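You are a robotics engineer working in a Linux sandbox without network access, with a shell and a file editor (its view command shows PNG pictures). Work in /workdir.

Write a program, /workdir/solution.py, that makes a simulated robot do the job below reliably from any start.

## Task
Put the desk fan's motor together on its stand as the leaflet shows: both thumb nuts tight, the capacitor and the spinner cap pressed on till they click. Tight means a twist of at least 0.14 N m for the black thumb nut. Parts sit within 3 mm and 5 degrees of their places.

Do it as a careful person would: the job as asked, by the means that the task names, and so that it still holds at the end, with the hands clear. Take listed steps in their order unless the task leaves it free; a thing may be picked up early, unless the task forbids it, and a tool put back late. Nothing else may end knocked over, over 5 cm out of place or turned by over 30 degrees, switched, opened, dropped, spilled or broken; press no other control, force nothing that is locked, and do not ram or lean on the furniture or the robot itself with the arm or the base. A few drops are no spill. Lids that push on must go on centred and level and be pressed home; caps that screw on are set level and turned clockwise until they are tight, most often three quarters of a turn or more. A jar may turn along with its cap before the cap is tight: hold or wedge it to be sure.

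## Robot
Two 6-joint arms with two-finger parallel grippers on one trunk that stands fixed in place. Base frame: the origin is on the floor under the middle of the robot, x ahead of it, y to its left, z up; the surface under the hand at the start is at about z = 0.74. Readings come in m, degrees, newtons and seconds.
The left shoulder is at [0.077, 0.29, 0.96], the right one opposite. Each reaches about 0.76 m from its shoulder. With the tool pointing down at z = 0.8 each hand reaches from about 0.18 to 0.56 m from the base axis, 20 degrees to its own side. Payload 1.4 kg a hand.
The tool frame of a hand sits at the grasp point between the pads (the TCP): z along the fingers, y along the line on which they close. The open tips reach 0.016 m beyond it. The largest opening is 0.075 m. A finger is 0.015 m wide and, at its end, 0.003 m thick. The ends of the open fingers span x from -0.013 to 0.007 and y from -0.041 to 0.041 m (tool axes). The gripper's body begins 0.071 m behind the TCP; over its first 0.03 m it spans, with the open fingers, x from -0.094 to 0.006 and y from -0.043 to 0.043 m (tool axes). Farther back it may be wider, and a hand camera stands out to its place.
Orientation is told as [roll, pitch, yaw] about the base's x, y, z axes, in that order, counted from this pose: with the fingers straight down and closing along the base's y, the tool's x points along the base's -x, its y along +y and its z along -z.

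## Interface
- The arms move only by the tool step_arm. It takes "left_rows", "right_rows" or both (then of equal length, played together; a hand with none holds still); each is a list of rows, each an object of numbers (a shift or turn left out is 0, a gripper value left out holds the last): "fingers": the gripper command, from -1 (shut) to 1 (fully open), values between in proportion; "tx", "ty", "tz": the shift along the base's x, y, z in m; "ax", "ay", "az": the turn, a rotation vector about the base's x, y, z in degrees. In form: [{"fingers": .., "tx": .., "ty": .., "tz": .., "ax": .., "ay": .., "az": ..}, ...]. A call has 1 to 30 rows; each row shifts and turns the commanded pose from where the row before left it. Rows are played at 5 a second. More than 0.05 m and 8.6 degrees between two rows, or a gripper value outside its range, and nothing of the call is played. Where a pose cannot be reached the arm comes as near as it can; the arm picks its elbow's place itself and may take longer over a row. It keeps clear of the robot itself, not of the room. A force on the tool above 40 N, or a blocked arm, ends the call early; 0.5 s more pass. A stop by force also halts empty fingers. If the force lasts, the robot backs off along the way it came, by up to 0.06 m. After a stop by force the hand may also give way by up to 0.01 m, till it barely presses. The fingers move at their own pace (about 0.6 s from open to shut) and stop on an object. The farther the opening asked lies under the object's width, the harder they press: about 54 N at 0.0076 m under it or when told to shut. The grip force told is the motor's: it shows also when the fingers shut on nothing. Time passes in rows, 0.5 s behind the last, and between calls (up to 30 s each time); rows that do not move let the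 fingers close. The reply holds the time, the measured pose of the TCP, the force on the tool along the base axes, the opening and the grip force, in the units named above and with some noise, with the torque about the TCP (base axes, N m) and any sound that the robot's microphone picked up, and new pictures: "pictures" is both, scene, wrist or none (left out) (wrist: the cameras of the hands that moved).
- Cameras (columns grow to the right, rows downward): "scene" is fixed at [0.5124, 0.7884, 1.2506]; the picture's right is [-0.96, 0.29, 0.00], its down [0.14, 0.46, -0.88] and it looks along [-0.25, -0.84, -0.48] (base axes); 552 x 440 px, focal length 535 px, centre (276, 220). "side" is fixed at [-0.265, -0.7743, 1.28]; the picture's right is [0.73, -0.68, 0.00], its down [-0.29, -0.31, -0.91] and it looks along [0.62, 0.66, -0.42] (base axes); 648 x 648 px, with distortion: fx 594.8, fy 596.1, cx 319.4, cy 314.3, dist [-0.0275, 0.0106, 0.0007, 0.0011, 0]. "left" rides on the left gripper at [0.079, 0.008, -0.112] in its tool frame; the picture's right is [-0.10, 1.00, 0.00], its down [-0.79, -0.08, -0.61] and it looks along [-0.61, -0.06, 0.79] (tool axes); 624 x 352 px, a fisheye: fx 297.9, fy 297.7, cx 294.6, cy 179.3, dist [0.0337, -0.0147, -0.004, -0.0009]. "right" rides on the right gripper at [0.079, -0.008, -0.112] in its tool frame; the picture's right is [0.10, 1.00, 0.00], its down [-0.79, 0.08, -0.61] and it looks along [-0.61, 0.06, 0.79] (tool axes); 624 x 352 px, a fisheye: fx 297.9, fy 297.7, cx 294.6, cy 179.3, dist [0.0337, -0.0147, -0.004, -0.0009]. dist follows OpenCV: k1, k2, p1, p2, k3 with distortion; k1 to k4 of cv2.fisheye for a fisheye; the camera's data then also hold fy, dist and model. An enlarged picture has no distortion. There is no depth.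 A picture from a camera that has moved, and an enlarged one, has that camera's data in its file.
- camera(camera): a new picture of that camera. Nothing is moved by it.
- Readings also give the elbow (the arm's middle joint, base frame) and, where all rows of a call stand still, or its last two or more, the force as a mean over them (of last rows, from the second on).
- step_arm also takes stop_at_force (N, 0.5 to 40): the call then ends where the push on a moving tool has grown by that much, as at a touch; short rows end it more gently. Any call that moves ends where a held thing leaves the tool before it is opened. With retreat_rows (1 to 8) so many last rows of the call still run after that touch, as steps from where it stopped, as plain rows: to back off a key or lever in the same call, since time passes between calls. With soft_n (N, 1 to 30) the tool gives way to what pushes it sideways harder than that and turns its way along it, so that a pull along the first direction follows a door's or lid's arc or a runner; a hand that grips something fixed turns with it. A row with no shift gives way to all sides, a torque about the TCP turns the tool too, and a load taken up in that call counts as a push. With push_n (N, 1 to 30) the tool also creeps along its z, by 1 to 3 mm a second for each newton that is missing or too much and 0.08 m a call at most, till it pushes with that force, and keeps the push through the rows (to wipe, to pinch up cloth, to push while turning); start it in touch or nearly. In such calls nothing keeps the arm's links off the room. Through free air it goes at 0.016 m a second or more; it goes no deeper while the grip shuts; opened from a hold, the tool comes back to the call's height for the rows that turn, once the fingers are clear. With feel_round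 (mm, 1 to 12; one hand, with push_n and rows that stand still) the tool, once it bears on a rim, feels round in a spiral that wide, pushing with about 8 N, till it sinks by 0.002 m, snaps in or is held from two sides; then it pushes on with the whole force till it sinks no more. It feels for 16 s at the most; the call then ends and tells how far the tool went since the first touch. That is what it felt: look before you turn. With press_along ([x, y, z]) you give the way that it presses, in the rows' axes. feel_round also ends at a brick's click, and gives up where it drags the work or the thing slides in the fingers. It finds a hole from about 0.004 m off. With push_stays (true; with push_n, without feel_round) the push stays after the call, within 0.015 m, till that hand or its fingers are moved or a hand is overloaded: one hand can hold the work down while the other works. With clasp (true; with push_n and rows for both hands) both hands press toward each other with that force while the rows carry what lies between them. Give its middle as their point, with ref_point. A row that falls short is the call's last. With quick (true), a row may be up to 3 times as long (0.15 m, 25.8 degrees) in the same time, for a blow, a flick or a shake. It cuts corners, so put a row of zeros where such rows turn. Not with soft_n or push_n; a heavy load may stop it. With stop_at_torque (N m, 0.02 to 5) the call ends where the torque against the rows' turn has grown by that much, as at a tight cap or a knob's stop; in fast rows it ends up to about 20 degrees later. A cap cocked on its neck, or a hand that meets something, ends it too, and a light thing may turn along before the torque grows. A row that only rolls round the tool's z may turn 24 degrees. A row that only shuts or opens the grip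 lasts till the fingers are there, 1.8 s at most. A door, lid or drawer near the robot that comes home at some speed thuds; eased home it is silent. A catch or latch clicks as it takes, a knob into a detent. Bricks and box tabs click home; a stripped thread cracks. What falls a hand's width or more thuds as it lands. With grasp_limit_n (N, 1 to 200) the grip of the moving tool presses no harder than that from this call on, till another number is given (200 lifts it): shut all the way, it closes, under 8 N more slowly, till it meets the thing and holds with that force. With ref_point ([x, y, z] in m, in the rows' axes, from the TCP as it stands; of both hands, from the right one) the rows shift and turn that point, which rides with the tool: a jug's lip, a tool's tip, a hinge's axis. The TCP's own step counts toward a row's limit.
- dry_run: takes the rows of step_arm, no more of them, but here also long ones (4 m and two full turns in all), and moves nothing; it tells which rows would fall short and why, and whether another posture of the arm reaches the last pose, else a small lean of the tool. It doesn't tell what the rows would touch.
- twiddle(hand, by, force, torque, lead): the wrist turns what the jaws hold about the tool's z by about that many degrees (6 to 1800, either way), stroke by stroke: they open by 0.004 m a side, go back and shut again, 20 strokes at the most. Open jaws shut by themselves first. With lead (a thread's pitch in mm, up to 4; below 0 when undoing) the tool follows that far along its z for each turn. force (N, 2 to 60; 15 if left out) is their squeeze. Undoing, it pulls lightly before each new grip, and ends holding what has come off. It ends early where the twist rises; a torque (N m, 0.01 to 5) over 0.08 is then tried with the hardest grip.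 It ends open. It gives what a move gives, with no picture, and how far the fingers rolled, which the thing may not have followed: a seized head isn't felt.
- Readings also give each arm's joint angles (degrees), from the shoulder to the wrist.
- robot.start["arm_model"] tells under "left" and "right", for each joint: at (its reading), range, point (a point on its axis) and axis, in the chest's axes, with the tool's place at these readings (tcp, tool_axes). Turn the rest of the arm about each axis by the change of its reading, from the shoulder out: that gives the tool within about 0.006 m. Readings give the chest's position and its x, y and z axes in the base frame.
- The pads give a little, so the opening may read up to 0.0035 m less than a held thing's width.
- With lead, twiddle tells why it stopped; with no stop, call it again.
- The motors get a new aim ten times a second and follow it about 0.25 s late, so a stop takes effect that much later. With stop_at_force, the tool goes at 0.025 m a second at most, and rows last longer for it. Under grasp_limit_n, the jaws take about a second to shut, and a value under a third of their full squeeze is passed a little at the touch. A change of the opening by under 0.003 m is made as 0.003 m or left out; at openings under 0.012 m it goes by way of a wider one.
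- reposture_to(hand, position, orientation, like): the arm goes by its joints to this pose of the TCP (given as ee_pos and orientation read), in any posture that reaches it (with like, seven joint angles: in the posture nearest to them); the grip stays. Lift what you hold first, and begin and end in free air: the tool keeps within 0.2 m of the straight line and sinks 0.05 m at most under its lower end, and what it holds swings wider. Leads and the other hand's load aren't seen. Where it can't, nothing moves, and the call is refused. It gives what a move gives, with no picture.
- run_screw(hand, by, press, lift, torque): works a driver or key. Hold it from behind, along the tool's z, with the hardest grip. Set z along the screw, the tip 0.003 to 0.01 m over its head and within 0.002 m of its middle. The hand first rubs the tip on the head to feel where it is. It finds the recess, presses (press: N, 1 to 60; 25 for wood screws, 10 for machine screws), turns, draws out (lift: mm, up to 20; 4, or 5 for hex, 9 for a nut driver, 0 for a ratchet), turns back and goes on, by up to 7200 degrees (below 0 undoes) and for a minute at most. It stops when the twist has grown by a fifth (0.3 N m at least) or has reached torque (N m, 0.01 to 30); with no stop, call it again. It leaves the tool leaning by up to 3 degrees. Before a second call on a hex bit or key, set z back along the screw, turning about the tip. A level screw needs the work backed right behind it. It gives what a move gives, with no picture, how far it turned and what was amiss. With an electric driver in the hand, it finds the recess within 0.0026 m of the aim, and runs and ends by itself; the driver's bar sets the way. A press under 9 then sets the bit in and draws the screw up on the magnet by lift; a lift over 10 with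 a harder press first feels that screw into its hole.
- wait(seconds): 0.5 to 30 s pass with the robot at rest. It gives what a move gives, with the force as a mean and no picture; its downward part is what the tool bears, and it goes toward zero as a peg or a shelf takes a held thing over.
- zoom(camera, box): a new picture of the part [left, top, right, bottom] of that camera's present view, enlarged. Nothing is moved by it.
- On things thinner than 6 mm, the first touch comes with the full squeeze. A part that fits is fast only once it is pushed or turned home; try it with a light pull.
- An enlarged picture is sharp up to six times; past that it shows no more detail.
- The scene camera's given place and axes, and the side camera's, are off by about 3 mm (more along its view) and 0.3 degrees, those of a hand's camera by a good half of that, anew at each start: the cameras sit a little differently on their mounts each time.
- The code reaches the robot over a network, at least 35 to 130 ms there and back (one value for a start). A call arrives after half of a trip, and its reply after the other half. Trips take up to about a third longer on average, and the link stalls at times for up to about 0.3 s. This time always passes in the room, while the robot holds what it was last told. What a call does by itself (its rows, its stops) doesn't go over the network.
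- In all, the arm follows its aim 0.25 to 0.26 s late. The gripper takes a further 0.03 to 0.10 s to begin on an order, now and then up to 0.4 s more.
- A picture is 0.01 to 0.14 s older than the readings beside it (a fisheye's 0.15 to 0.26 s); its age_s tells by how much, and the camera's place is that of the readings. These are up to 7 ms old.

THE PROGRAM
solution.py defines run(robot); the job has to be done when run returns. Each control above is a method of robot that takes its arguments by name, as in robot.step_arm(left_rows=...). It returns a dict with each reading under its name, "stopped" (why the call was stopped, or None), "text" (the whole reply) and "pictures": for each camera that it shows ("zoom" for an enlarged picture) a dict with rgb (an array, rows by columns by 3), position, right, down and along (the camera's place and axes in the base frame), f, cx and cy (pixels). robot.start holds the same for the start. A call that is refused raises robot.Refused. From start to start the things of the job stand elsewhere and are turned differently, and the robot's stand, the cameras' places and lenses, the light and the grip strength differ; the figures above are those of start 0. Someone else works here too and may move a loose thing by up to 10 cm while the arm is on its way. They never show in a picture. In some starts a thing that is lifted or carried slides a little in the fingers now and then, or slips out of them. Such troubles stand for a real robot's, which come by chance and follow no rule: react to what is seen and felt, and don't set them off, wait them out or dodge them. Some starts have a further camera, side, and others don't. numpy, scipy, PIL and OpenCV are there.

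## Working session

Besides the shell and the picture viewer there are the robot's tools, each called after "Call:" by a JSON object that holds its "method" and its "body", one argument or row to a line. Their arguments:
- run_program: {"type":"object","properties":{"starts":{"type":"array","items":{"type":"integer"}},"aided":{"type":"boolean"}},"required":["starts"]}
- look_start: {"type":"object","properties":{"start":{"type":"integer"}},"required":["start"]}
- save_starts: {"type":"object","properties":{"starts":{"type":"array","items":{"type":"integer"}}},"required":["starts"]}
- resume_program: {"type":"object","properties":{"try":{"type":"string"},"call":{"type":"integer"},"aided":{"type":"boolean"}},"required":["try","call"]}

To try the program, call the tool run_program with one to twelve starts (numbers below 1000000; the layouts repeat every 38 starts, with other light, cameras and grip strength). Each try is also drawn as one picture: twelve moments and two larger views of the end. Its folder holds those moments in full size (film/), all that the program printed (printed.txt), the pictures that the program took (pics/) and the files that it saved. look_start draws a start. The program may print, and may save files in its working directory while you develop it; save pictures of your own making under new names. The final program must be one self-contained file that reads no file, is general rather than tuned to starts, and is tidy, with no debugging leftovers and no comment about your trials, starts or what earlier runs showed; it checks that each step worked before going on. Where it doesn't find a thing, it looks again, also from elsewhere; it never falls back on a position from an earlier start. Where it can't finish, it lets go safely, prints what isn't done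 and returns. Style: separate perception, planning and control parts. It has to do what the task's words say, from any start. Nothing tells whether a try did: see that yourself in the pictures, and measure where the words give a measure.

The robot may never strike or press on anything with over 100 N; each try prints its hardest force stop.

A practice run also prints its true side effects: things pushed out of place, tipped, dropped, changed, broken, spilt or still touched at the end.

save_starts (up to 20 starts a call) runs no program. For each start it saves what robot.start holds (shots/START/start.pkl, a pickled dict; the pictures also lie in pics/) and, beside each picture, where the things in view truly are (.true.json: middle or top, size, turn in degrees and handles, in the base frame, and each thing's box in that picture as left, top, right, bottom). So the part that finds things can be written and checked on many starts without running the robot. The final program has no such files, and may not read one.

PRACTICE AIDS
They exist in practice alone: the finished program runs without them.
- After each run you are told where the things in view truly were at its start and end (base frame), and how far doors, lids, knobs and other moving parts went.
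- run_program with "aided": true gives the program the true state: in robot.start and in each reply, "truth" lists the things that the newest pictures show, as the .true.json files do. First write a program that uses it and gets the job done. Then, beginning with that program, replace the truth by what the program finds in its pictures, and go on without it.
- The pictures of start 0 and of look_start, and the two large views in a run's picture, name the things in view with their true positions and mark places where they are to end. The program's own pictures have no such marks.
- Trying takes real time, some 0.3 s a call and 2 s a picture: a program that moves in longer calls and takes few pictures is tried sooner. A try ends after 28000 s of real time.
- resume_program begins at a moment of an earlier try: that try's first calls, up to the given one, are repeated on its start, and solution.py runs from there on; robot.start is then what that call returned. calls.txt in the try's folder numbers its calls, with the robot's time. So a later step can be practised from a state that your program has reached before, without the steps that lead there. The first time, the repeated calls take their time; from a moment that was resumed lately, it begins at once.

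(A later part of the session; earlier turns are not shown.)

```bash
cd /workdir && ls runs/041_start431/pics | awk -F_ '$1>=224 && $1<=264' | tr '\n' ' '; cat src/20_fit.py; cat dev/mont.py
```

```text
224_zoom.json 224_zoom.png 225_zoom.json 225_zoom.png 239_zoom.json 239_zoom.png 240_zoom.json 240_zoom.png 243_zoom.json 243_zoom.png 244_left.json 244_left.png 247_zoom.json 247_zoom.png 264_left.json 264_left.png # ======================================================================================
# Perception
# ======================================================================================

class Picture:
    """A picture with its lens and the pose of its camera (x right, y down, z ahead)."""

    def __init__(self, data):
        self.rgb = data.get("rgb")
        axes = np.array([data["right"], data["down"], data["along"]], float).T
        self.pose = pose(data["position"], Rotation.from_matrix(axes).as_matrix())
        self.focal = np.array([data["f"], data.get("fy", data["f"])], float)
        self.centre = np.array([data["cx"], data["cy"]], float) - 0.5
        self.fisheye = data.get("model") == "fisheye"
        self.dist = np.array(data.get("dist", np.zeros(5)), float)
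        self.size = np.array(self.rgb.shape[1::-1])
        self.blockers = []
        self._gradients = {}

    @property
    def eye(self):
        return self.pose[:3, 3]

    def _bend(self, r):
        """Distance from the picture's centre, in focal lengths, of a ray r = tan(angle) off the axis."""
        k = self.dist
        if self.fisheye:
            a = np.arctan(r)
            return a * (1 + k[0] * a ** 2 + k[1] * a ** 4 + k[2] * a ** 6 + k[3] * a ** 8)
        return r * (1 + k[0] * r ** 2 + k[1] * r ** 4)

    def project(self, points):
        local = (np.atleast_2d(points) - self.eye) @ self.pose[:3, :3]
        flat = local[:, :2] / np.maximum(local[:, 2:], 1e-4)
        r = np.maximum(np.linalg.norm(flat, axis=1, keepdims=True), 1e-9)
        return self.centre + self.focal * flat * self._bend(r) / r

    def rays(self, pixels):
        flat = (np.atleast_2d(pixels) - self.centre) / self.focal
        bent = np.maximum(np.linalg.norm(flat, axis=1, keepdims=True), 1e-9)
        table = np.tan(np.linspace(0, 1.4, 4000))
        r = np.interp(bent, self._bend(table), table)
        return unit(np.c_[flat * r / bent, np.ones(len(flat))]) @ self.pose[:3, :3].T

    def at_height(self, pixels, z):
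        """Where the rays through these pixels meet the level z."""
        rays = self.rays(pixels)
        return self.eye + rays * (z - self.eye[2]) / np.minimum(rays[:, 2:], -0.02)

    def contains(self, pixels, margin=2):
        return np.all((pixels >= margin) & (pixels <= self.size - 1 - margin), axis=1)

    def pixels_per_metre(self, point):
        across = unit(np.cross(point - self.eye, self.pose[:3, 1]))
        return float(np.linalg.norm(np.diff(self.project([point, point + MM * across]), axis=0)) / MM)

    def hidden(self, points, others=()):
        """Whether the hands or the other things, as (shape, pose), hide these points."""
        result = np.zeros(len(points), bool)
        for shape, T in list(self.blockers) + list(others):
            back = inverse(T)
            result |= shape.blocks(carry(back, points), carry(back, self.eye))
        return result

    def gradients(self, blur=1.0):
        """Products of the colour gradients (xx, xy, yy), in units of the picture's grain."""
        if blur not in self._gradients:
            image = cv2.GaussianBlur(np.sqrt(self.rgb.astype(np.float32) + 12), (0, 0), blur)
            gx = cv2.Scharr(image, cv2.CV_32F, 1, 0, scale=1 / 32)
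            gy = cv2.Scharr(image, cv2.CV_32F, 0, 1, scale=1 / 32)
            tensor = np.dstack([(gx * gx).sum(2), (gx * gy).sum(2), (gy * gy).sum(2)])
            grain = max(np.percentile(tensor[::3, ::3, 0] + tensor[::3, ::3, 2], 35), (0.025 / blur) ** 2)
            self._gradients[blur] = (tensor / grain).astype(np.float32)
        return self._gradients[blur]


def edge_strength(tensor, normals):
    """From 0 to 1: how clearly the picture has an edge across these normals. Also the plain gradient."""
    nx, ny = normals[..., 0], normals[..., 1]
    across = np.maximum(tensor[..., 0] * nx * nx + 2 * tensor[..., 1] * nx * ny + tensor[..., 2] * ny * ny, 1e-9)
    aligned = across / (tensor[..., 0] + tensor[..., 2] + 1e-6)
    return across / (across + 12.0) * np.clip((aligned - 0.7) / 0.2, 0, 1), np.sqrt(across)


class Outline:
    """The edges of a shape at a pose as they would show in a picture."""

    def __init__(self, picture, shape, T, others=(), most=700):
        index = shape.edges_seen_from(carry(inverse(T), picture.eye))
        pixels = picture.project(carry(T, shape.points[index]))
        whole = shape.lengths[index].sum()
        index = index[picture.contains(pixels, 3)]
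        index = index[~picture.hidden(carry(T, shape.points[index]), others)]
        self.share = shape.lengths[index].sum() / max(whole, 1e-9)
        self.index = index[::1 + len(index) // most]
        self.picture, self.shape = picture, shape
        self.place(T)

    def place(self, T):
        self.points = carry(T, self.shape.points[self.index])
        self.pixels = self.picture.project(self.points)
        tangents = self.shape.tangents[self.index] @ T[:3, :3].T
        along = self.picture.project(self.points + 1e-4 * tangents) - self.pixels
        self.normals = unit(along[:, ::-1] * (1, -1))
        self.weights = np.linalg.norm(along, axis=1) / 1e-4 * self.shape.lengths[self.index]

    def slopes(self):
        """How far each edge point moves across its edge, in pixels for a metre along each axis."""
        moved = [self.picture.project(self.points + 1e-4 * axis) - self.pixels for axis in np.eye(3)]
        return np.einsum("kij,ij->ik", np.array(moved), self.normals) / 1e-4

    def matches(self, reach, blur=1.0):
        """Offsets and strengths of the picture's edges along each normal, within reach pixels."""
        steps = np.arange(-np.ceil(reach) - 1, np.ceil(reach) + 1.1, max(0.5, blur / 2))
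        grid = (self.pixels[:, None] + steps[None, :, None] * self.normals[:, None]).astype(np.float32)
        tensor = cv2.remap(self.picture.gradients(blur), grid[..., 0], grid[..., 1], cv2.INTER_LINEAR)
        strength, size = edge_strength(tensor, self.normals[:, None])
        before, here, after = size[:, :-2], size[:, 1:-1], size[:, 2:]
        peak = (here > before) & (here >= after)
        finer = 0.5 * (before - after) / np.minimum(before - 2 * here + after, -1e-9)
        strength = np.where(peak, strength[:, 1:-1] * (here / (size.max(1, keepdims=True) + 1e-9)) ** 0.3, 0)
        offsets = steps[1:-1] + np.where(peak, finer, 0) * (steps[1] - steps[0])
        best = np.argsort(-strength, axis=1)[:, :4]
        return np.take_along_axis(offsets, best, 1), np.take_along_axis(strength, best, 1)

    def support(self, tolerance=1.2):
        """For each edge point, from 0 to 1: how well the picture bears it out."""
        offsets, strength = self.matches(3 * tolerance)
        return (strength * np.exp(-0.5 * (offsets / tolerance) ** 2)).max(1)

    def explained(self):
        """The length in pixels of the picture's edges that lie on the outline, less some for those that are missing."""
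        canvas, support = np.zeros(self.picture.size[::-1], np.float32), self.support()
        halves = self.normals[:, ::-1] * (0.5, -0.5) * self.weights[:, None]
        for k in np.argsort(support):
            ends = np.round(4 * (self.pixels[k] + (halves[k], -halves[k]))).astype(int).tolist()
            cv2.line(canvas, *ends, float(support[k]) - 0.35, 2, shift=2)
        return float(canvas.sum()) / 3


class Fit:
    """A pose found in a picture, how well its edges are borne out (score, 0 to 1), the share of them
    that is in view, and the information matrix of its twist."""

    def __init__(self, T, score=0.0, share=0.0, information=None):
        self.pose, self.score, self.share = T, score, share
        self.information = np.zeros((6, 6)) if information is None else information


def fit_edges(picture, shape, T, reach, belief, others=()):
    """Moves the shape from the pose T, which is up to reach (m) off, onto the edges in the picture.

    belief is (pose, information matrix): what is known of the pose without the picture.
    """
    believed, firmness = belief
    widths = [max(reach * picture.pixels_per_metre(T[:3, 3]) / 2, 1.5)]
    while widths[-1] > 0.9:
        widths.append(max(widths[-1] * 0.55, 0.8))
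    for stage, width in enumerate(widths + [0.8]):
        if stage % 2 == 0 or stage == len(widths):
            outline = Outline(picture, shape, T, others)
        if len(outline.index) < 8:
            return Fit(T)
        slopes = outline.slopes()
        jacobian = np.c_[slopes, np.cross(outline.points - T[:3, 3], slopes)]
        offsets, strength = outline.matches(2.5 * width, 2.0 if width > 4 else 1.0)
        twist, lead = np.zeros(6), firmness @ twist_between(T, believed)
        for _ in range(8):
            odds = strength * np.exp(-0.5 * ((offsets - (jacobian @ twist)[:, None]) / width) ** 2)
            odds *= (outline.weights / (12 * width ** 2) / (odds.sum(1) + 0.15))[:, None]
            information = jacobian.T @ (jacobian * odds.sum(1)[:, None])
            twist = np.linalg.solve(information + firmness, lead + jacobian.T @ (odds * offsets).sum(1))
        T = nudged(T, twist)
        outline.place(T)
    return Fit(T, float(np.average(outline.support(), weights=outline.weights)), outline.share, information)


def slide_outlines(picture, shape, guesses, reach, others=(), keep=4, grain=0.5 * MM):
    """Slides the outline of each guess over the picture by up to reach (m); gives the best poses."""
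    scale = picture.pixels_per_metre(guesses[0][:3, 3])
    cell = max(2, int(round(grain * scale)))
    span = int(np.ceil(reach * scale / cell))
    tensor = picture.gradients(1.0 if cell < 4 else 2.0)
    maps = []
    for angle in np.arange(12) * np.pi / 12:
        strength, size = edge_strength(tensor, np.array([np.cos(angle), np.sin(angle)], np.float32))
        strength = cv2.dilate(strength * size / (size + 4), np.ones((cell + 1, cell + 1), np.uint8))
        strength = cv2.GaussianBlur(strength[cell // 2::cell, cell // 2::cell], (0, 0), 0.7)
        maps.append(np.pad(strength - 0.6 * cv2.blur(strength, (11, 11)), span + 1))
    found = []
    for T in guesses:
        outline = Outline(picture, shape, T, others, most=260)
        if len(outline.index) < 12:
            continue
        bins = np.round(np.arctan2(outline.normals[:, 1], outline.normals[:, 0]) * 12 / np.pi).astype(int) % 12
        total = np.zeros((2 * span + 1, 2 * span + 1), np.float32)
        for (u, v), k, weight in zip((outline.pixels // cell).astype(int) + 1, bins, outline.weights):
            total += np.float32(weight) * maps[k][v:v + 2 * span + 1, u:u + 2 * span + 1]
        v, u = np.unravel_index(total.argmax(), total.shape)
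        old, new = picture.rays(picture.project(T[:3, 3]) + [(0, 0), ((u - span) * cell, (v - span) * cell)])
        moved = pose(picture.eye + new * np.linalg.norm(T[:3, 3] - picture.eye), swing(old, new) @ T[:3, :3])
        found.append((total.max() / outline.weights.sum() * outline.share ** 0.3, moved))
    return [T for _, T in sorted(found, key=lambda item: -item[0])[:keep]]
import sys
from PIL import Image, ImageDraw
def mont(files,out,cols,w=None,labels=None):
    ims=[Image.open(f).convert('RGB') if isinstance(f,str) else (f if isinstance(f,Image.Image) else Image.fromarray(f)) for f in files]
    if w: ims=[i.resize((w,int(i.height*w/i.width)),Image.LANCZOS) for i in ims]
    W=max(i.width for i in ims);H=max(i.height for i in ims)
    rows=(len(ims)+cols-1)//cols
    M=Image.new('RGB',(W*cols,H*rows))
    d=ImageDraw.Draw(M)
    for k,i in enumerate(ims):
        M.paste(i,((k%cols)*W,(k//cols)*H))
        l=labels[k] if labels else (files[k].split('/')[-1] if isinstance(files[k],str) else str(k))
        d.rectangle([(k%cols)*W,(k//cols)*H,(k%cols)*W+6*len(l)+4,(k//cols)*H+12],fill=(0,0,0))
        d.text(((k%cols)*W+2,(k//cols)*H),l,fill=(255,255,0))
    M.save(out)
if __name__=='__main__':
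    mont(sys.argv[4:],sys.argv[1],int(sys.argv[2]),int(sys.argv[3]) or None)
```

```bash
cd /workdir && cat src/35_world.py src/60_arm.py
```

```text
# ======================================================================================
# What is believed of the room
# ======================================================================================

KINDS = (STAND, SMALL_BOARD, LARGE_BOARD, BUSH, STATOR, ROTOR, COLLAR, SHELL, NUT, NUT, CAPACITOR, BLADE, CAP)
STATES = 2 * 28 + 6 * len(KINDS)


class Room:
    pose = np.eye(4)

    def slopes(self, point):
        return np.zeros((6, STATES))


ROOM = Room()


def read_pose(readings, side):
    rotation = Rotation.from_euler("xyz", readings[side + "_orientation"], degrees=True).as_matrix()
    return pose(readings[side + "_ee_pos"], rotation @ TOOL_DOWN)


class Hand:
    """An arm's joint readings (q), its opening, its camera's place on it and what it holds."""

    def __init__(self, side, start, states):
        self.side, self.states = side, states
        self.chain = Chain(start["arm_model"][side], np.array(start["chest position"]))
        self.model = TrueArm(self.chain)
        self.base = self.chain.points[0]
        self.lens = Picture(start["pictures"][side])
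        self.told_mount = inverse(read_pose(start, side)) @ self.lens.pose
        self.mount = self.told_mount
        self.q, self.gap = self.chain.solve(read_pose(start, side)), start[side + "_finger_gap"]
        self.q_when_seen = self.q
        self.load, self.width = None, 0.0

    @property
    def pose(self):
        return self.model.forward(self.q)

    def bodies(self):
        T = self.pose
        return [(hand_shape(self.gap), T), (CAMERA_BODY, T)]

    def slopes(self, point):
        out = np.zeros((6, STATES))
        out[:, self.states] = self.model.slopes(self.q, point)
        return out

    def correct(self, step):
        self.model.errors += step[self.states]


class Thing:
    """A thing of the job. Its pose is kept in the frame of its parent: the room, the stand or a hand.

    While it is missing, that pose is where it was last known to be. Under tried it keeps the tool's
    poses at which it was not to be had.
    """

    def __init__(self, kind, states):
        self.kind, self.shape, self.states = kind, kind.shape, states
        self.parent, self.local = ROOM, None
        self.missing, self.fitted, self.tried = True, False, []

    @property
    def found(self):
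        return self.local is not None

    @property
    def pose(self):
        return self.parent.pose @ self.local

    @property
    def centre(self):
        return carry(self.pose, self.kind.middle)

    def slopes(self, point):
        out = self.parent.slopes(point)
        out[:, self.states] = lever(point - self.pose[:3, 3]) @ both(self.parent.pose[:3, :3])
        return out

    def correct(self, step):
        if self.found:
            self.local = nudged(self.local, step[self.states])


class World:
    """A Kalman filter over the errors of both arms and the poses of the things."""

    def __init__(self, start):
        self.hands = [Hand(side, start, slice(28 * k, 28 * k + 28)) for k, side in enumerate(("left", "right"))]
        self.things = [Thing(kind, slice(56 + 6 * k, 62 + 6 * k)) for k, kind in enumerate(KINDS)]
        self.landmarks, self.parts = self.things[:3], self.things[3:]
        self.stand, *self.boards = self.landmarks
        self.workplace = np.array([(0.25, -0.55), (0.68, 0.5)])
        self.keep_out, self.fixtures = [(UNKNOWN_TABLE, np.eye(4))], [(ROBOT_SHELF, np.eye(4))]
        self.covariance = np.diag(np.r_[np.tile(self.hands[0].model.doubt, 2), np.zeros(STATES - 56)] ** 2)

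    def other_hand(self, hand):
        return self.hands[1 - self.hands.index(hand)]

    def of_kind(self, kind):
        return [thing for thing in self.things if thing.kind is kind]

    def loose_parts(self, *left_out):
        return [part for part in self.parts if part.found and part.parent is ROOM and part not in left_out]

    def mark_out(self):
        """Sets the workplace round the boards. Behind them are the leaflet and things that don't belong to the job."""
        small, large = (board.centre for board in self.boards)
        self.workplace = np.array([(small[0] - 0.195, large[1] - 0.22), (small[0] + 0.18, small[1] + 0.12)])
        behind = max(carry(thing.pose, thing.shape.hull)[:, 0].max() for thing in self.landmarks)
        self.fixtures[1:] = [(LEAFLET, pose((behind + 8 * MM, small[1], 0))), (CLOTH, pose(small * (1, 1, 0)))]

    def bodies(self, *left_out):
        return [(thing.shape, thing.pose) for thing in self.things if thing.found and thing not in left_out]

    def around(self, thing, T):
        """The other things as they would stand if this one were at T."""
        return [(other.shape, T @ other.local if other.parent is thing else other.pose)
                for other in self.things if other.found and not other.missing and other is not thing]

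    def place(self, thing, parent, T, doubt):
        """Starts afresh with the thing at T on its parent; doubt is a covariance in the room's axes."""
        thing.parent, thing.local, thing.missing = parent, inverse(parent.pose) @ T, False
        self.covariance[thing.states, :] = self.covariance[:, thing.states] = 0
        self.loosen(thing, doubt)

    def place_flat(self, thing, T, shift, spin):
        """Starts afresh with a thing that stands on the table."""
        flat = pose((*T[:2, 3], TABLE), yawed(heading(T[:3, 0])))
        self.place(thing, ROOM, flat, doubt_of((shift, shift, 0.3 * MM), 0.05, spin))

    def sits(self, thing, seat):
        """Whether a part is on its seat, or a nut on the thread over it."""
        T, nut = inverse(self.stand.pose) @ thing.pose, thing.kind is NUT
        x, y, z = carry(T, thing.kind.middle) - carry(seat, thing.kind.middle)
        tilt = min(tilt_of(T), 180 - tilt_of(T)) if thing.kind.two_way else tilt_of(T)
        return np.hypot(x, y) < 2.8 * MM and -3 * MM < z < (8 if nut else 2) * MM and tilt < (10 if nut else 4.5)

    def loosen(self, thing, doubt, pivot=None):
        """Allows for a shift of the thing and a turn about the pivot, or else about its middle."""
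        pivot = thing.centre if pivot is None else pivot
        slopes = both(thing.parent.pose[:3, :3].T) @ lever(thing.pose[:3, 3] - pivot)
        self.covariance[thing.states, thing.states] += slopes @ doubt @ slopes.T

    def rest_flat(self, thing):
        """Takes in that a thing stands flat on the table or on a board, if it looks so."""
        T = thing.pose
        flat = turned_about(T, thing.centre, swing(T[:3, 2], UP * np.sign(T[2, 2])))
        drop = min((level - lowest(thing.shape, flat) for level in (TABLE, BOARD_TOP)), key=abs)
        if thing.kind is not ROTOR and abs(drop) < 3 * MM and abs(T[2, 2]) > np.cos(np.radians(2.5)):
            self.observe(thing, ROOM, raised(flat, drop), np.linalg.inv(doubt_of((1, 1, 0.3 * MM), 0.25, 1000)))

    def _slopes(self, thing, observer):
        point = thing.pose[:3, 3]
        return thing.slopes(point) - observer.slopes(point)

    def doubt(self, thing, observer):
        """Covariance of the thing's pose as it would show to the observer."""
        slopes = self._slopes(thing, observer)
        return slopes @ self.covariance @ slopes.T

    def forget_play(self, hand):
        """The farther an arm has moved since its last picture, the less is known of the play in it."""
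        kept = np.exp(-0.03 - np.abs(hand.q - hand.q_when_seen).sum() / np.radians(50))
        play = np.arange(STATES)[hand.states][TrueArm.PLAY]
        hand.model.errors[TrueArm.PLAY] *= kept
        self.covariance[play, :] *= kept
        self.covariance[:, play] *= kept
        self.covariance[play, play] += (1 - kept ** 2) * TrueArm.PLAY_SIZE ** 2
        hand.q_when_seen = hand.q

    def observe(self, thing, observer, T, information):
        """Takes in that the thing shows at T from where the observer is believed to be."""
        seen, axes = inverse(observer.pose) @ T, observer.pose[:3, :3]
        done = np.zeros(STATES)
        for _ in range(3):
            turned = both(observer.pose[:3, :3] @ axes.T)
            weight, slopes = turned @ information @ turned.T, self._slopes(thing, observer)
            shared = self.covariance @ slopes.T
            gain = shared @ np.linalg.solve(weight @ slopes @ shared + np.eye(6), weight)
            step = gain @ (twist_between(thing.pose, observer.pose @ seen) + slopes @ done) - done
            for item in self.hands + self.things:
                item.correct(step)
            done += step
        self.covariance -= gain @ shared.T
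        self.covariance = (self.covariance + self.covariance.T) / 2
# ======================================================================================
# Control
# ======================================================================================

STIFFNESS = np.array([80.0, 80.0, 80.0, 10.0, 10.0, 10.0])
STICKING = np.radians([0.19, 0.6, 0.33, 0.15, 0.26, 0.2])
HAIR, SCATTER = np.radians(0.06), np.radians(0.2)
LONGEST_ROW, WIDEST_TURN = 0.045, np.radians(7.8)


class Blocked(Setback):
    """An arm could not go where it was sent."""


class Arm:
    """Moves one arm. Its joints are springs (N m a radian) that stick, so the aim is kept ahead of each
    joint by what it sticks and by what it gives under the load. The aim itself cannot be read: it is
    reckoned from the rows and put right by how far the joints miss their goals in free air."""

    def __init__(self, robot, hand, planner):
        self.robot, self.hand, self.planner = robot, hand, planner
        self.aim, self.aim_doubt = hand.q.copy(), np.full(6, SCATTER ** 2)
        self.sticking = STICKING.copy()
        self.opening, self.gripping = WIDEST, False
        self.heard, self.moment = "", np.zeros(3)

    def take(self, reply, passed=()):
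        """Takes in the readings of a reply; passed are the postures on the way there."""
        hand = self.hand
        q = hand.chain.solve(read_pose(reply, hand.side))
        for motion in np.diff([hand.q, *passed, q], axis=0):
            hand.model.follow(motion)
        hand.q, hand.gap, self.moment = q, reply[hand.side + "_finger_gap"], np.array(reply[hand.side + "_moment"])
        self.heard += "".join(line for line in reply["text"].splitlines() if line.startswith("heard"))
        return reply

    def lose_aim(self):
        self.aim, self.aim_doubt = self.hand.q.copy(), np.full(6, np.radians(1) ** 2)

    def step(self, rows, passed=(), **options):
        return self.take(self.robot.step_arm(**{self.hand.side + "_rows": rows}, **options), passed)

    def _send(self, aims, passed=(), opening=None, quick=False):
        """Takes the aim through these postures, one a row."""
        poses, rows = self.hand.chain.forward(np.vstack([self.aim, *aims])), []
        for twist in map(twist_between, poses, poses[1:]):
            size = max(np.linalg.norm(twist[:3]) / 0.049, np.linalg.norm(twist[3:]) / np.radians(8.5))
            count = 1 + int(size / (3 if quick else 1))
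            values = np.r_[twist[:3], np.degrees(twist[3:])] / count
            rows += [dict(zip(("tx", "ty", "tz", "ax", "ay", "az"), values.tolist())) for _ in range(count)]
        rows.append({})
        if opening is not None:
            self.opening, rows[0]["fingers"] = opening, 2 * opening / WIDEST - 1
        options = {"quick": True} if quick else {}
        for first in range(0, len(rows), 30):
            reply = self.step(rows[first:first + 30], passed[first:first + 30][:-2], **options)
            if reply["stopped"] or "out of reach" in reply["text"]:
                self.lose_aim()
                raise Blocked("the arm was stopped")
        self.aim = aims[-1].copy()

    def _give(self, q, push=0.0):
        """How far the joints give when the tool bears its load and pushes: by a force, or so many newtons down."""
        load = self.hand.load
        T, points, axes = self.hand.chain.frames(q)
        point = carry(T @ load.local, load.shape.centre * UP) if load else carry(T, (0, 0, 0.016))
        force = (load.kind.weight if load else 0) * UP + (push if np.ndim(push) else -push * UP)
        return np.cross(axes, point - points) @ force / STIFFNESS

    def play(self, postures, opening=None, push=None, quick=False):
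        """Goes through the postures, one a row; with a push (N, downward), it may be in touch."""
        hand = self.hand
        at, way, aims = hand.q, np.zeros(6), []
        for q in postures:
            moves = np.abs(q - at) > HAIR
            way, at = np.where(moves, np.sign(q - at), way), np.where(moves, q, at)
            aims.append(q + way * self.sticking + self._give(q, 0 if push is None else push))
            aims[-1][0] += abs(way[0]) * (way[0] * hand.model.BACKLASH - hand.model.trail)
        goal = aims[-1] - way * self.sticking - self._give(postures[-1])
        self._send(aims, postures if len(postures) > 4 else (), opening, quick)
        if push is None:
            miss = goal - hand.q
            gain = np.maximum(self.aim_doubt / (self.aim_doubt + SCATTER ** 2), 1 - 2 * SCATTER / (np.abs(miss) + 1e-9))
            self.aim -= gain * miss
            self.aim_doubt = self.aim_doubt * (1 - np.abs(way) * gain) + (SCATTER / 5) ** 2
            sticking = self.sticking + 0.05 * way * np.clip(miss, -SCATTER, SCATTER)
            self.sticking = np.clip(sticking, 0.7 * STICKING, 1.4 * STICKING)

    def postures(self, poses):
        postures = self.hand.model.solve(np.asarray(poses))
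        if np.any(self.hand.chain.slack(postures) < 0):
            raise Blocked("out of reach")
        return postures

    def glide(self, T, step=10 * MM, **options):
        """Goes along the straight line to a pose of the tool."""
        start = self.hand.pose
        twist = twist_between(start, T)
        count = 1 + int(max(np.linalg.norm(twist[:3]) / step, np.linalg.norm(twist[3:]) / np.radians(4)))
        self.play(self.postures([nudged(start, twist * k / count) for k in range(1, count + 1)]), **options)

    def settle(self, T, tolerance, point=PAD, upright=0.7):
        """Corrects, ever less strictly, until the point (in the tool's frame) is where the pose T would have it.

        A miss in height counts by the share upright. Tells whether it got there."""
        stuck = 0
        for leniency in np.arange(1, 3.3, 0.3):
            start = carry(self.hand.pose, point)
            miss = np.linalg.norm((start - carry(T, point)) * (1, 1, upright))
            if miss < leniency * tolerance:
                return True
            self.glide(T)
            stuck += miss > 2.5 * MM and np.linalg.norm(carry(self.hand.pose, point) - start) < 0.25 * miss
            if stuck > 1:
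                break
        return False

    def travel(self, T, opening=None):
        """Goes to a pose of the tool on a way that is clear of everything."""
        hand = self.hand
        route = self.planner.route(hand, self.postures(T), max(hand.gap, opening or 0))
        if not route:
            raise Blocked("no clear way")
        path, room = route
        poses = hand.chain.forward(path)
        twists = np.array(list(map(twist_between, poses, poses[1:])))
        pace = np.clip(0.2 + room[1:] / (1.5 * TRAVEL_MARGIN), 0.25, 1)
        rows = np.maximum(np.linalg.norm(twists[:, :3], axis=1) / LONGEST_ROW,
                          np.linalg.norm(twists[:, 3:], axis=1) / WIDEST_TURN) / pace
        clock = np.r_[0, np.cumsum(rows + 1e-6)]
        ticks = np.linspace(0, max(clock[-1] - 0.3, 0), 1 + int(np.ceil(clock[-1])))[1:].tolist() + [clock[-1]]
        self.play(np.array([np.interp(ticks, clock, joint) for joint in path.T]).T, opening)

    def rise(self, least=APPROACH):
        """Goes straight up till the hand and its load are clear of everything."""
        T = self.planner.above(self.hand, least)
        for _ in range(3):
            self.glide(T, 15 * MM)
            if self.hand.pose[2, 3] > T[2, 3] - 5 * MM:
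                break

    def haul(self, T):
        """Slides what the hand grips over the table to the tool's pose T; pulls harder where it stays behind."""
        start, force = self.hand.pose, np.zeros(3)
        twist = twist_between(start, T)
        count = 1 + int(max(np.linalg.norm(twist[:3]) / (20 * MM), np.linalg.norm(twist[3:]) / np.radians(15)))
        for share in [*np.arange(1, count + 1) / count, 1]:
            goal = nudged(start, share * twist)
            self.glide(goal, push=force)
            force += (goal - self.hand.pose)[:3, 3] * (1, 1, 0) / (10 * MM)
            if np.linalg.norm(force) > 14:
                raise Blocked("it does not slide")

    def press(self, q, newtons):
        """Pushes straight down from the posture q, by 3 N more with each row."""
        aim = q + self._give(q, newtons)
        count = 1 + int(np.abs(aim - self.aim).max() / np.abs(self._give(q, 3) - self._give(q)).max())
        self._send(np.linspace(self.aim, aim, count + 1)[1:])

    def relax(self):
        """Takes the aim back to where the arm is, so that it neither bears nor presses."""
        self._send(np.linspace(self.aim, self.hand.q, 2 + int(np.abs(self.aim - self.hand.q).max() / 0.04))[1:])

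    def open(self, opening):
        self.opening, self.gripping = opening, False
        self.step([{"fingers": 2 * opening / WIDEST - 1}])

    def shut(self, newtons):
        self.gripping = True
        self.step([{"fingers": -1.0}], grasp_limit_n=newtons)


class Crew:
    """The two arms, of which one works while the other keeps out of the way."""

    def __init__(self, robot, planner):
        self.planner, self.parked = planner, set()
        self.arms = [Arm(robot, hand, planner) for hand in planner.world.hands]

    def arm_of(self, hand):
        return next((arm for arm in self.arms if arm.hand is hand), None)

    def park(self, arm):
        if arm not in self.parked:
            side = np.sign(arm.hand.base[1])
            arm.travel(pose((0.27, 0.44 * side, 0.97), tool_rotation(20 * side)))
            self.parked.add(arm)

    def use(self, hand):
        """The arm of this hand, with the other one out of its way."""
        for arm in self.arms:
            if arm.hand is not hand:
                self.park(arm)
        self.parked.discard(self.arm_of(hand))
        return self.arm_of(hand)

    def gaze(self, point, distance, sights, shunned=(), facing=None):
        """Turns a hand's camera to the point from another side than the sights so far, to which it adds the new one.

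        Gives that hand, or None."""
        for hand in self.planner.hands_for(point):
            T = self.planner.view(hand, point, distance, [*sights, *shunned], facing)
            if T is not None:
                self.use(hand).travel(T)
                sights.append(unit(point - (hand.pose @ hand.mount)[:3, 3]))
                return hand
        return None
```

```bash
cd /workdir && ls runs/041_start431/ov | awk -F_ '$1>=224 && $1<=264' | tr '\n' ' '; python3 dev/mont.py /tmp/m.png 4 380 runs/041_start431/ov/0226* runs/041_start431/ov/0230* runs/041_start431/ov/0234* runs/041_start431/ov/0238* runs/041_start431/ov/0253* runs/041_start431/ov/0258* runs/041_start431/ov/0262* runs/041_start431/pics/264_left.png; ls runs/041_start431/pics | wc -l; ls runs/041_start431/pics/*left.png | tr '\n' ' '
```

```text
0226_0054.jpg 0227_0055.jpg 0230_0056.jpg 0231_0057.jpg 0234_0058.jpg 0235_0059.jpg 0238_0060.jpg 0239_0061.jpg 0242_0062.jpg 0243_0063.jpg 0244_0064.jpg 0245_0065.jpg 0249_0066.jpg 0250_0067.jpg 0253_0068.jpg 0254_0069.jpg 0255_0070.jpg 0258_0071.jpg 0259_0072.jpg 0261_0073.jpg 0262_0074.jpg 1004
runs/041_start431/pics/000_left.png runs/041_start431/pics/001_left.png runs/041_start431/pics/018_left.png runs/041_start431/pics/021_left.png runs/041_start431/pics/031_left.png runs/041_start431/pics/037_left.png runs/041_start431/pics/040_left.png runs/041_start431/pics/042_left.png runs/041_start431/pics/045_left.png runs/041_start431/pics/095_left.png runs/041_start431/pics/179_left.png runs/041_start431/pics/188_left.png runs/041_start431/pics/244_left.png runs/041_start431/pics/264_left.png runs/041_start431/pics/269_left.png runs/041_start431/pics/273_left.png runs/041_start431/pics/278_left.png runs/041_start431/pics/290_left.png runs/041_start431/pics/295_left.png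 runs/041_start431/pics/300_left.png runs/041_start431/pics/305_left.png runs/041_start431/pics/337_left.png runs/041_start431/pics/342_left.png runs/041_start431/pics/346_left.png runs/041_start431/pics/351_left.png runs/041_start431/pics/357_left.png runs/041_start431/pics/359_left.png runs/041_start431/pics/364_left.png runs/041_start431/pics/370_left.png runs/041_start431/pics/373_left.png runs/041_start431/pics/403_left.png runs/041_start431/pics/407_left.png runs/041_start431/pics/412_left.png runs/041_start431/pics/417_left.png runs/041_start431/pics/422_left.png runs/041_start431/pics/424_left.png runs/041_start431/pics/437_left.png runs/041_start431/pics/440_left.png runs/041_start431/pics/468_left.png runs/041_start431/pics/472_left.png runs/041_start431/pics/475_left.png runs/041_start431/pics/480_left.png runs/041_start431/pics/485_left.png runs/041_start431/pics/488_left.png runs/041_start431/pics/499_left.png runs/041_start431/pics/501_left.png runs/041_start431/pics/531_left.png runs/041_start431/pics/535_left.png runs/041_start431/pics/539_left.png runs/041_start431/pics/545_left.png runs/041_start431/pics/550_left.png runs/041_start431/pics/552_left.png runs/041_start431/pics/556_left.png runs/041_start431/pics/560_left.png runs/041_start431/pics/564_left.png runs/041_start431/pics/595_left.png runs/041_start431/pics/599_left.png runs/041_start431/pics/603_left.png runs/041_start431/pics/608_left.png runs/041_start431/pics/613_left.png runs/041_start431/pics/616_left.png runs/041_start431/pics/628_left.png runs/041_start431/pics/630_left.png runs/041_start431/pics/664_left.png runs/041_start431/pics/676_left.png runs/041_start431/pics/689_left.png runs/041_start431/pics/699_left.png runs/041_start431/pics/710_left.png runs/041_start431/pics/752_left.png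 runs/041_start431/pics/765_left.png runs/041_start431/pics/773_left.png runs/041_start431/pics/782_left.png runs/041_start431/pics/804_left.png runs/041_start431/pics/825_left.png runs/041_start431/pics/838_left.png runs/041_start431/pics/847_left.png runs/041_start431/pics/856_left.png runs/041_start431/pics/880_left.png runs/041_start431/pics/900_left.png runs/041_start431/pics/913_left.png runs/041_start431/pics/924_left.png runs/041_start431/pics/933_left.png 
```

View /tmp/m.png

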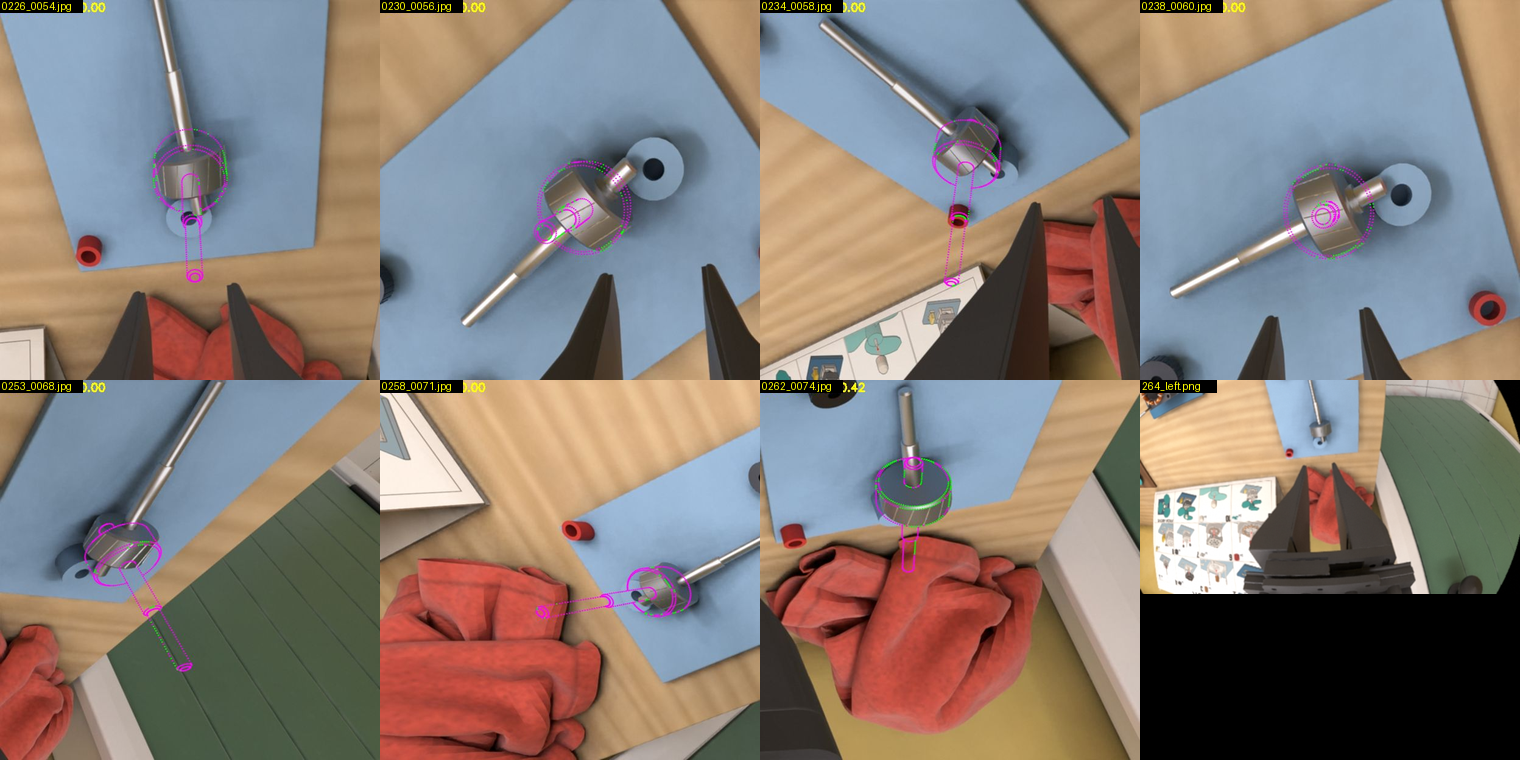

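```bash
cd /workdir && grep -h RECOVER runs/041_start*/dev.txt runs/040_start*/dev.txt runs/038_start*/dev.txt | sed 's/^\[[0-9]* [0-9]*\] //' | grep -v FAULT | sort | uniq -c | sort -rn; for s in 424 437; do echo == $s; grep -n "no clear way" runs/041_start$s/dev.txt; done
```

```text
     13 RECOVER Setback('the stand is not where it was') watch_stand < look < run < insert < mount < persist
      9 RECOVER Setback('the rotor is not to be found') find < inspect < mount < persist
      5 RECOVER Blocked('no clear way') travel < take < lift < fetch < mount < persist
      4 RECOVER Blocked('something is in the way') take < lift < fetch < mount < persist
      2 RECOVER Setback('the stand is not where it was') watch_stand < confirm < insert < mount < persist
      2 RECOVER Blocked('the arm was stopped') _send < play < travel < run < insert < mount < persist
      2 RECOVER Blocked('the arm was stopped') _send < play < run_down < run < screw < mount < persist
      2 RECOVER Blocked('no clear way') travel < run < insert < mount < persist
      1 RECOVER Unsure('the spinner cap cannot go on as it is held') insert < mount < persist
      1 RECOVER Unsure('the bush does not go on') insert < mount < persist
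      1 RECOVER Unsure('it has shifted in the fingers') watch_load < look < run < insert < mount < persist
      1 RECOVER Setback('the stand is not to be found') find < recover < persist
      1 RECOVER Setback('the collar is not where it was') take < fetch < mount < persist
      1 RECOVER Blocked('the arm was stopped') _send < play < glide < rise < lift < fetch < mount < persist
      1 RECOVER Blocked('the arm was stopped') _send < play < glide < rise < fetch < mount < persist
      1 RECOVER Blocked('out of reach') postures < glide < run < insert < mount < persist
== 424
174:[65 188] RECOVER Blocked('no clear way') travel < take < lift < fetch < mount < persist
192:[69 202] RECOVER Blocked('no clear way') travel < take < lift < fetch < mount < persist
== 437
136:[46 142] RECOVER Blocked('no clear way') travel < take < lift < fetch < mount < persist
165:[54 168] RECOVER Blocked('no clear way') travel < take < lift < fetch < mount < persist
183:[58 185] RECOVER Blocked('no clear way') travel < take < lift < fetch < mount < persist
```

```bash
cd /workdir && n=$(grep -n "no clear way" runs/041_start437/dev.txt | head -1 | cut -d: -f1); sed -n "$((n-14)),$((n+75))p" runs/041_start437/dev.txt | cut -c1-200 | grep -v "match \(small\|large\|stand\)"
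```

```text
[43 133] >gaze [549.07 278.08 745.65] 0.2 ([ -36.35    4.73 -999.33]) ([996.74  80.54  -3.8 ] [-996.74  -80.54    3.8 ]) None
[44 142]    step l 18  [550.1 284.9 825. ] F [0.9, -0.5, 1.2] M [0.03, 0.04, 0.02] g 74.0  
[44 142] <gaze left cpu 0.5
[45 142] identify bush score 0.87 share 1.00 tilt 90 [547.24 278.41 746.43] t 2.9
[45 142] match bush score 0.87 share 1.00 inn [ -1.82   0.35   0.8  -30.15  -2.09   0.04] sd [ 1.69  1.48  2.51 19.64  2.63  2.08] chi 1 t 0.6
[46 142] <inspect None cpu 14.8
[46 142] SITS bush False [-284.95 -121.59  -19.47] tilt 90.6 []
[46 142] >next_move bush (seat on its foot seat at a slant on its side as it is) Step
[46 142] <next_move (left Reach(steep 50 w 14 open 21 at [534.73 274.56 757.62]) on its foot) cpu 0.9
[46 142] >take left bush Reach(steep 50 w 14 open 21 at [534.73 274.56 757.62]) 50
[46 142] RECOVER Blocked('no clear way') travel < take < lift < fetch < mount < persist
[46 142] >rise 0.015
[47 154]    step l 2  [549.4 284.  833.2] F [1.8, 0.8, -1.5] M [0.01, -0.01, 0.0] g 74.0  
[47 154]      glide [-0.05 -0.08 15.  ] -> [-1.3   0.01 -5.89  0.    0.52 -0.07] lag [-0.1  -1.03 -0.51  0.42  0.02  0.06] 
[48 155]    step l 2  [549.9 283.5 835.2] F [-0.2, 0.0, -1.7] M [-0.01, -0.02, -0.07] g 74.0  
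[48 155]      glide [ 1.3  -0.01  5.89] -> [-0.78  0.02 -3.9   0.    0.52 -0.01] lag [-0.05 -1.04 -0.18  0.06  0.01  0.18] 
[48 155] <rise None cpu 0.1
[48 155] MOUNT 0 bush
[48 155] >inspect bush
[48 155] >gaze [546.94 277.13 746.43] 0.2 () ([997.15  74.77  -9.79] [-997.15  -74.77    9.79]) None
[49 160]    step l 16  [549.3 238.4 857.6] F [1.0, -0.8, 1.3] M [-0.03, 0.0, 0.01] g 74.0  
[49 160] <gaze left cpu 0.7
[50 160] identify bush score 0.84 share 1.00 tilt 90 [548.63 277.22 744.75] t 2.7
[50 160] match bush score 0.68 share 1.00 inn [  1.7   -0.01  -1.57 -34.77  -3.21   0.29] sd [ 1.5   1.47  1.52 19.25  2.56  2.07] chi 2 t 0.7
[50 160] FOUND bush [548.63 277.22 744.75] tilt 90 []
[51 160] >gaze [547.65 277.18 744.72] 0.2 ([ -36.51   -4.25 -999.32]) ([996.92  78.45  -1.97] [-996.92  -78.45    1.97]) None
[52 168]    step l 16  [551.9 290.3 825.6] F [0.0, 0.3, 1.1] M [-0.01, 0.06, -0.03] g 74.0  
[52 168] <gaze left cpu 0.5
[53 168] identify bush score 0.86 share 1.00 tilt 90 [546.99 277.04 747.15] t 2.7
[53 168] match bush score 0.85 share 1.00 inn [-0.65 -0.15  2.42 20.66  1.98 -0.18] sd [ 1.44  1.44  2.48 19.79  2.59  2.08] chi 1 t 0.8
[54 168] <inspect None cpu 9.9
[54 168] SITS bush False [-285.83 -120.7   -19.87] tilt 90.4 []
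[54 168] >next_move bush (seat on its foot seat at a slant on its side as it is) Step
[54 168] <next_move (left Reach(steep 45 w 14 open 26 at [536.73 275.73 757.97]) on its foot) cpu 0.7
[54 168] >take left bush Reach(steep 45 w 14 open 26 at [536.73 275.73 757.97]) 50
[54 168] RECOVER Blocked('no clear way') travel < take < lift < fetch < mount < persist
[54 168] >rise 0.015
[55 180]    step l 2  [551.4 290.3 836.2] F [-2.9, -0.4, -2.0] M [0.0, -0.03, 0.03] g 74.0  
[55 180]      glide [-0.09 -0.09 15.  ] -> [-1.38 -0.11 -3.48 -0.09  0.63 -0.01] lag [ 0.02 -1.07 -0.18 -0.06  0.08  0.01] 
[55 180] <rise None cpu 0.1
[55 180] MOUNT 0 bush
[55 180] >inspect bush
[55 180] >gaze [548.08 276.81 746.08] 0.2 () ([996.88  78.66  -6.96] [-996.88  -78.66    6.96]) None
[56 185]    step l 17  [542.9 242.5 858.8] F [-0.7, 1.3, 1.8] M [-0.01, 0.01, 0.0] g 74.0  
[56 185] <gaze left cpu 0.7
[57 185] identify bush score 0.82 share 1.00 tilt 90 [548.56 276.89 745.65] t 2.2
[57 185] match bush score 0.81 share 1.00 inn [ 0.5   0.25  0.57 48.91  3.92 -0.35] sd [ 1.42  1.48  1.5  19.36  2.55  2.07] chi 0 t 0.8
[58 185] <inspect None cpu 4.1
[58 185] SITS bush False [-286.01 -120.89  -19.69] tilt 90.5 []
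[58 185] >next_move bush (seat on its foot seat at a slant on its side as it is) Step
[58 185] <next_move (left Reach(steep 45 w 14 open 26 at [536.88 275.56 758.16]) on its foot) cpu 0.5
[58 185] >take left bush Reach(steep 45 w 14 open 26 at [536.88 275.56 758.16]) 50
[58 185] RECOVER Blocked('no clear way') travel < take < lift < fetch < mount < persist
[58 185] >rise 0.015
[59 194]    step l 3  [543.6 242.7 872.7] F [0.5, 0.3, -1.4] M [-0.05, -0.02, -0.04] g 74.0  
[59 194]      glide [-0.04  0.03 15.  ] -> [-1.01  0.44 -0.84  0.3   0.61  0.04] lag [ 0.05 -1.04  0.07 -0.22 -0.08 -0.04] 
[59 194] <rise None cpu 0.1
[59 194] MOUNT 0 bush
[59 194] >inspect bush
[59 194] >gaze [548.17 277.04 746.27] 0.2 () ([996.84  78.98  -8.78] [-996.84  -78.98    8.78]) None
[60 196]    step l 5  [550.7 239.9 856.3] F [-9.3, 4.4, 0.4] M [-0.02, -0.03, -0.01] g 74.0  
[60 196] <gaze left cpu 0.2
[61 196] identify bush score 0.81 share 1.00 tilt 90 [549.05 276.74 744.79] t 1.8
[61 196] match bush score 0.63 share 1.00 inn [ 0.93 -0.35  0.45  0.61  0.14 -0.08] sd [ 1.29  1.32  1.61 19.08  2.57  2.08] chi 1 t 0.6
[61 196] FOUND bush [549.05 276.74 744.79] tilt 90 []
[62 196] >gaze [548.78 276.88 744.78] 0.2 ([ -37.99   -8.77 -999.24]) ([996.8   79.66  -6.12] [-996.8   -79.66    6.12]) None
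[63 204]    step l 17  [551.7 288.9 824.2] F [1.4, -0.1, 1.7] M [0.06, 0.05, -0.04] g 74.0  
[63 204] <gaze left cpu 0.6
[64 204] identify bush score 0.85 share 1.00 tilt 90 [547.52 277.21 746.63] t 2.3
[64 204] match bush score 0.83 share 1.00 inn [-1.29  0.38  1.9  -3.03 -0.18 -0.18] sd [ 1.39  1.4   2.48 19.73  2.61  2.08] chi 1 t 0.6
[65 204] <inspect None cpu 7.6
[65 204] SITS bush False [-285.88 -120.56  -20.53] tilt 90.4 []
[65 204] >next_move bush (seat on its foot seat at a slant on its side as it is) Step
[65 204] <next_move (left Reach(steep 30 w 14 open 26 at [547.93 276.64 758.57]) on its side) cpu 1.7
[65 204] >take left bush Reach(steep 30 w 14 open 26 at [547.93 276.64 758.57]) 50
[66 213]    step l 14  [562.6 273.9 792.4] F [3.3, 0.3, -0.2] M [-0.02, 0.04, -0.05] g 25.9  
[67 213] match bush score 0.83 share 0.93 inn [-1.98  1.32  3.11 -8.9  -0.72 -0.08] sd [ 1.13  0.96  1.09 19.26  1.57  0.54] chi 6 t 0.8
```

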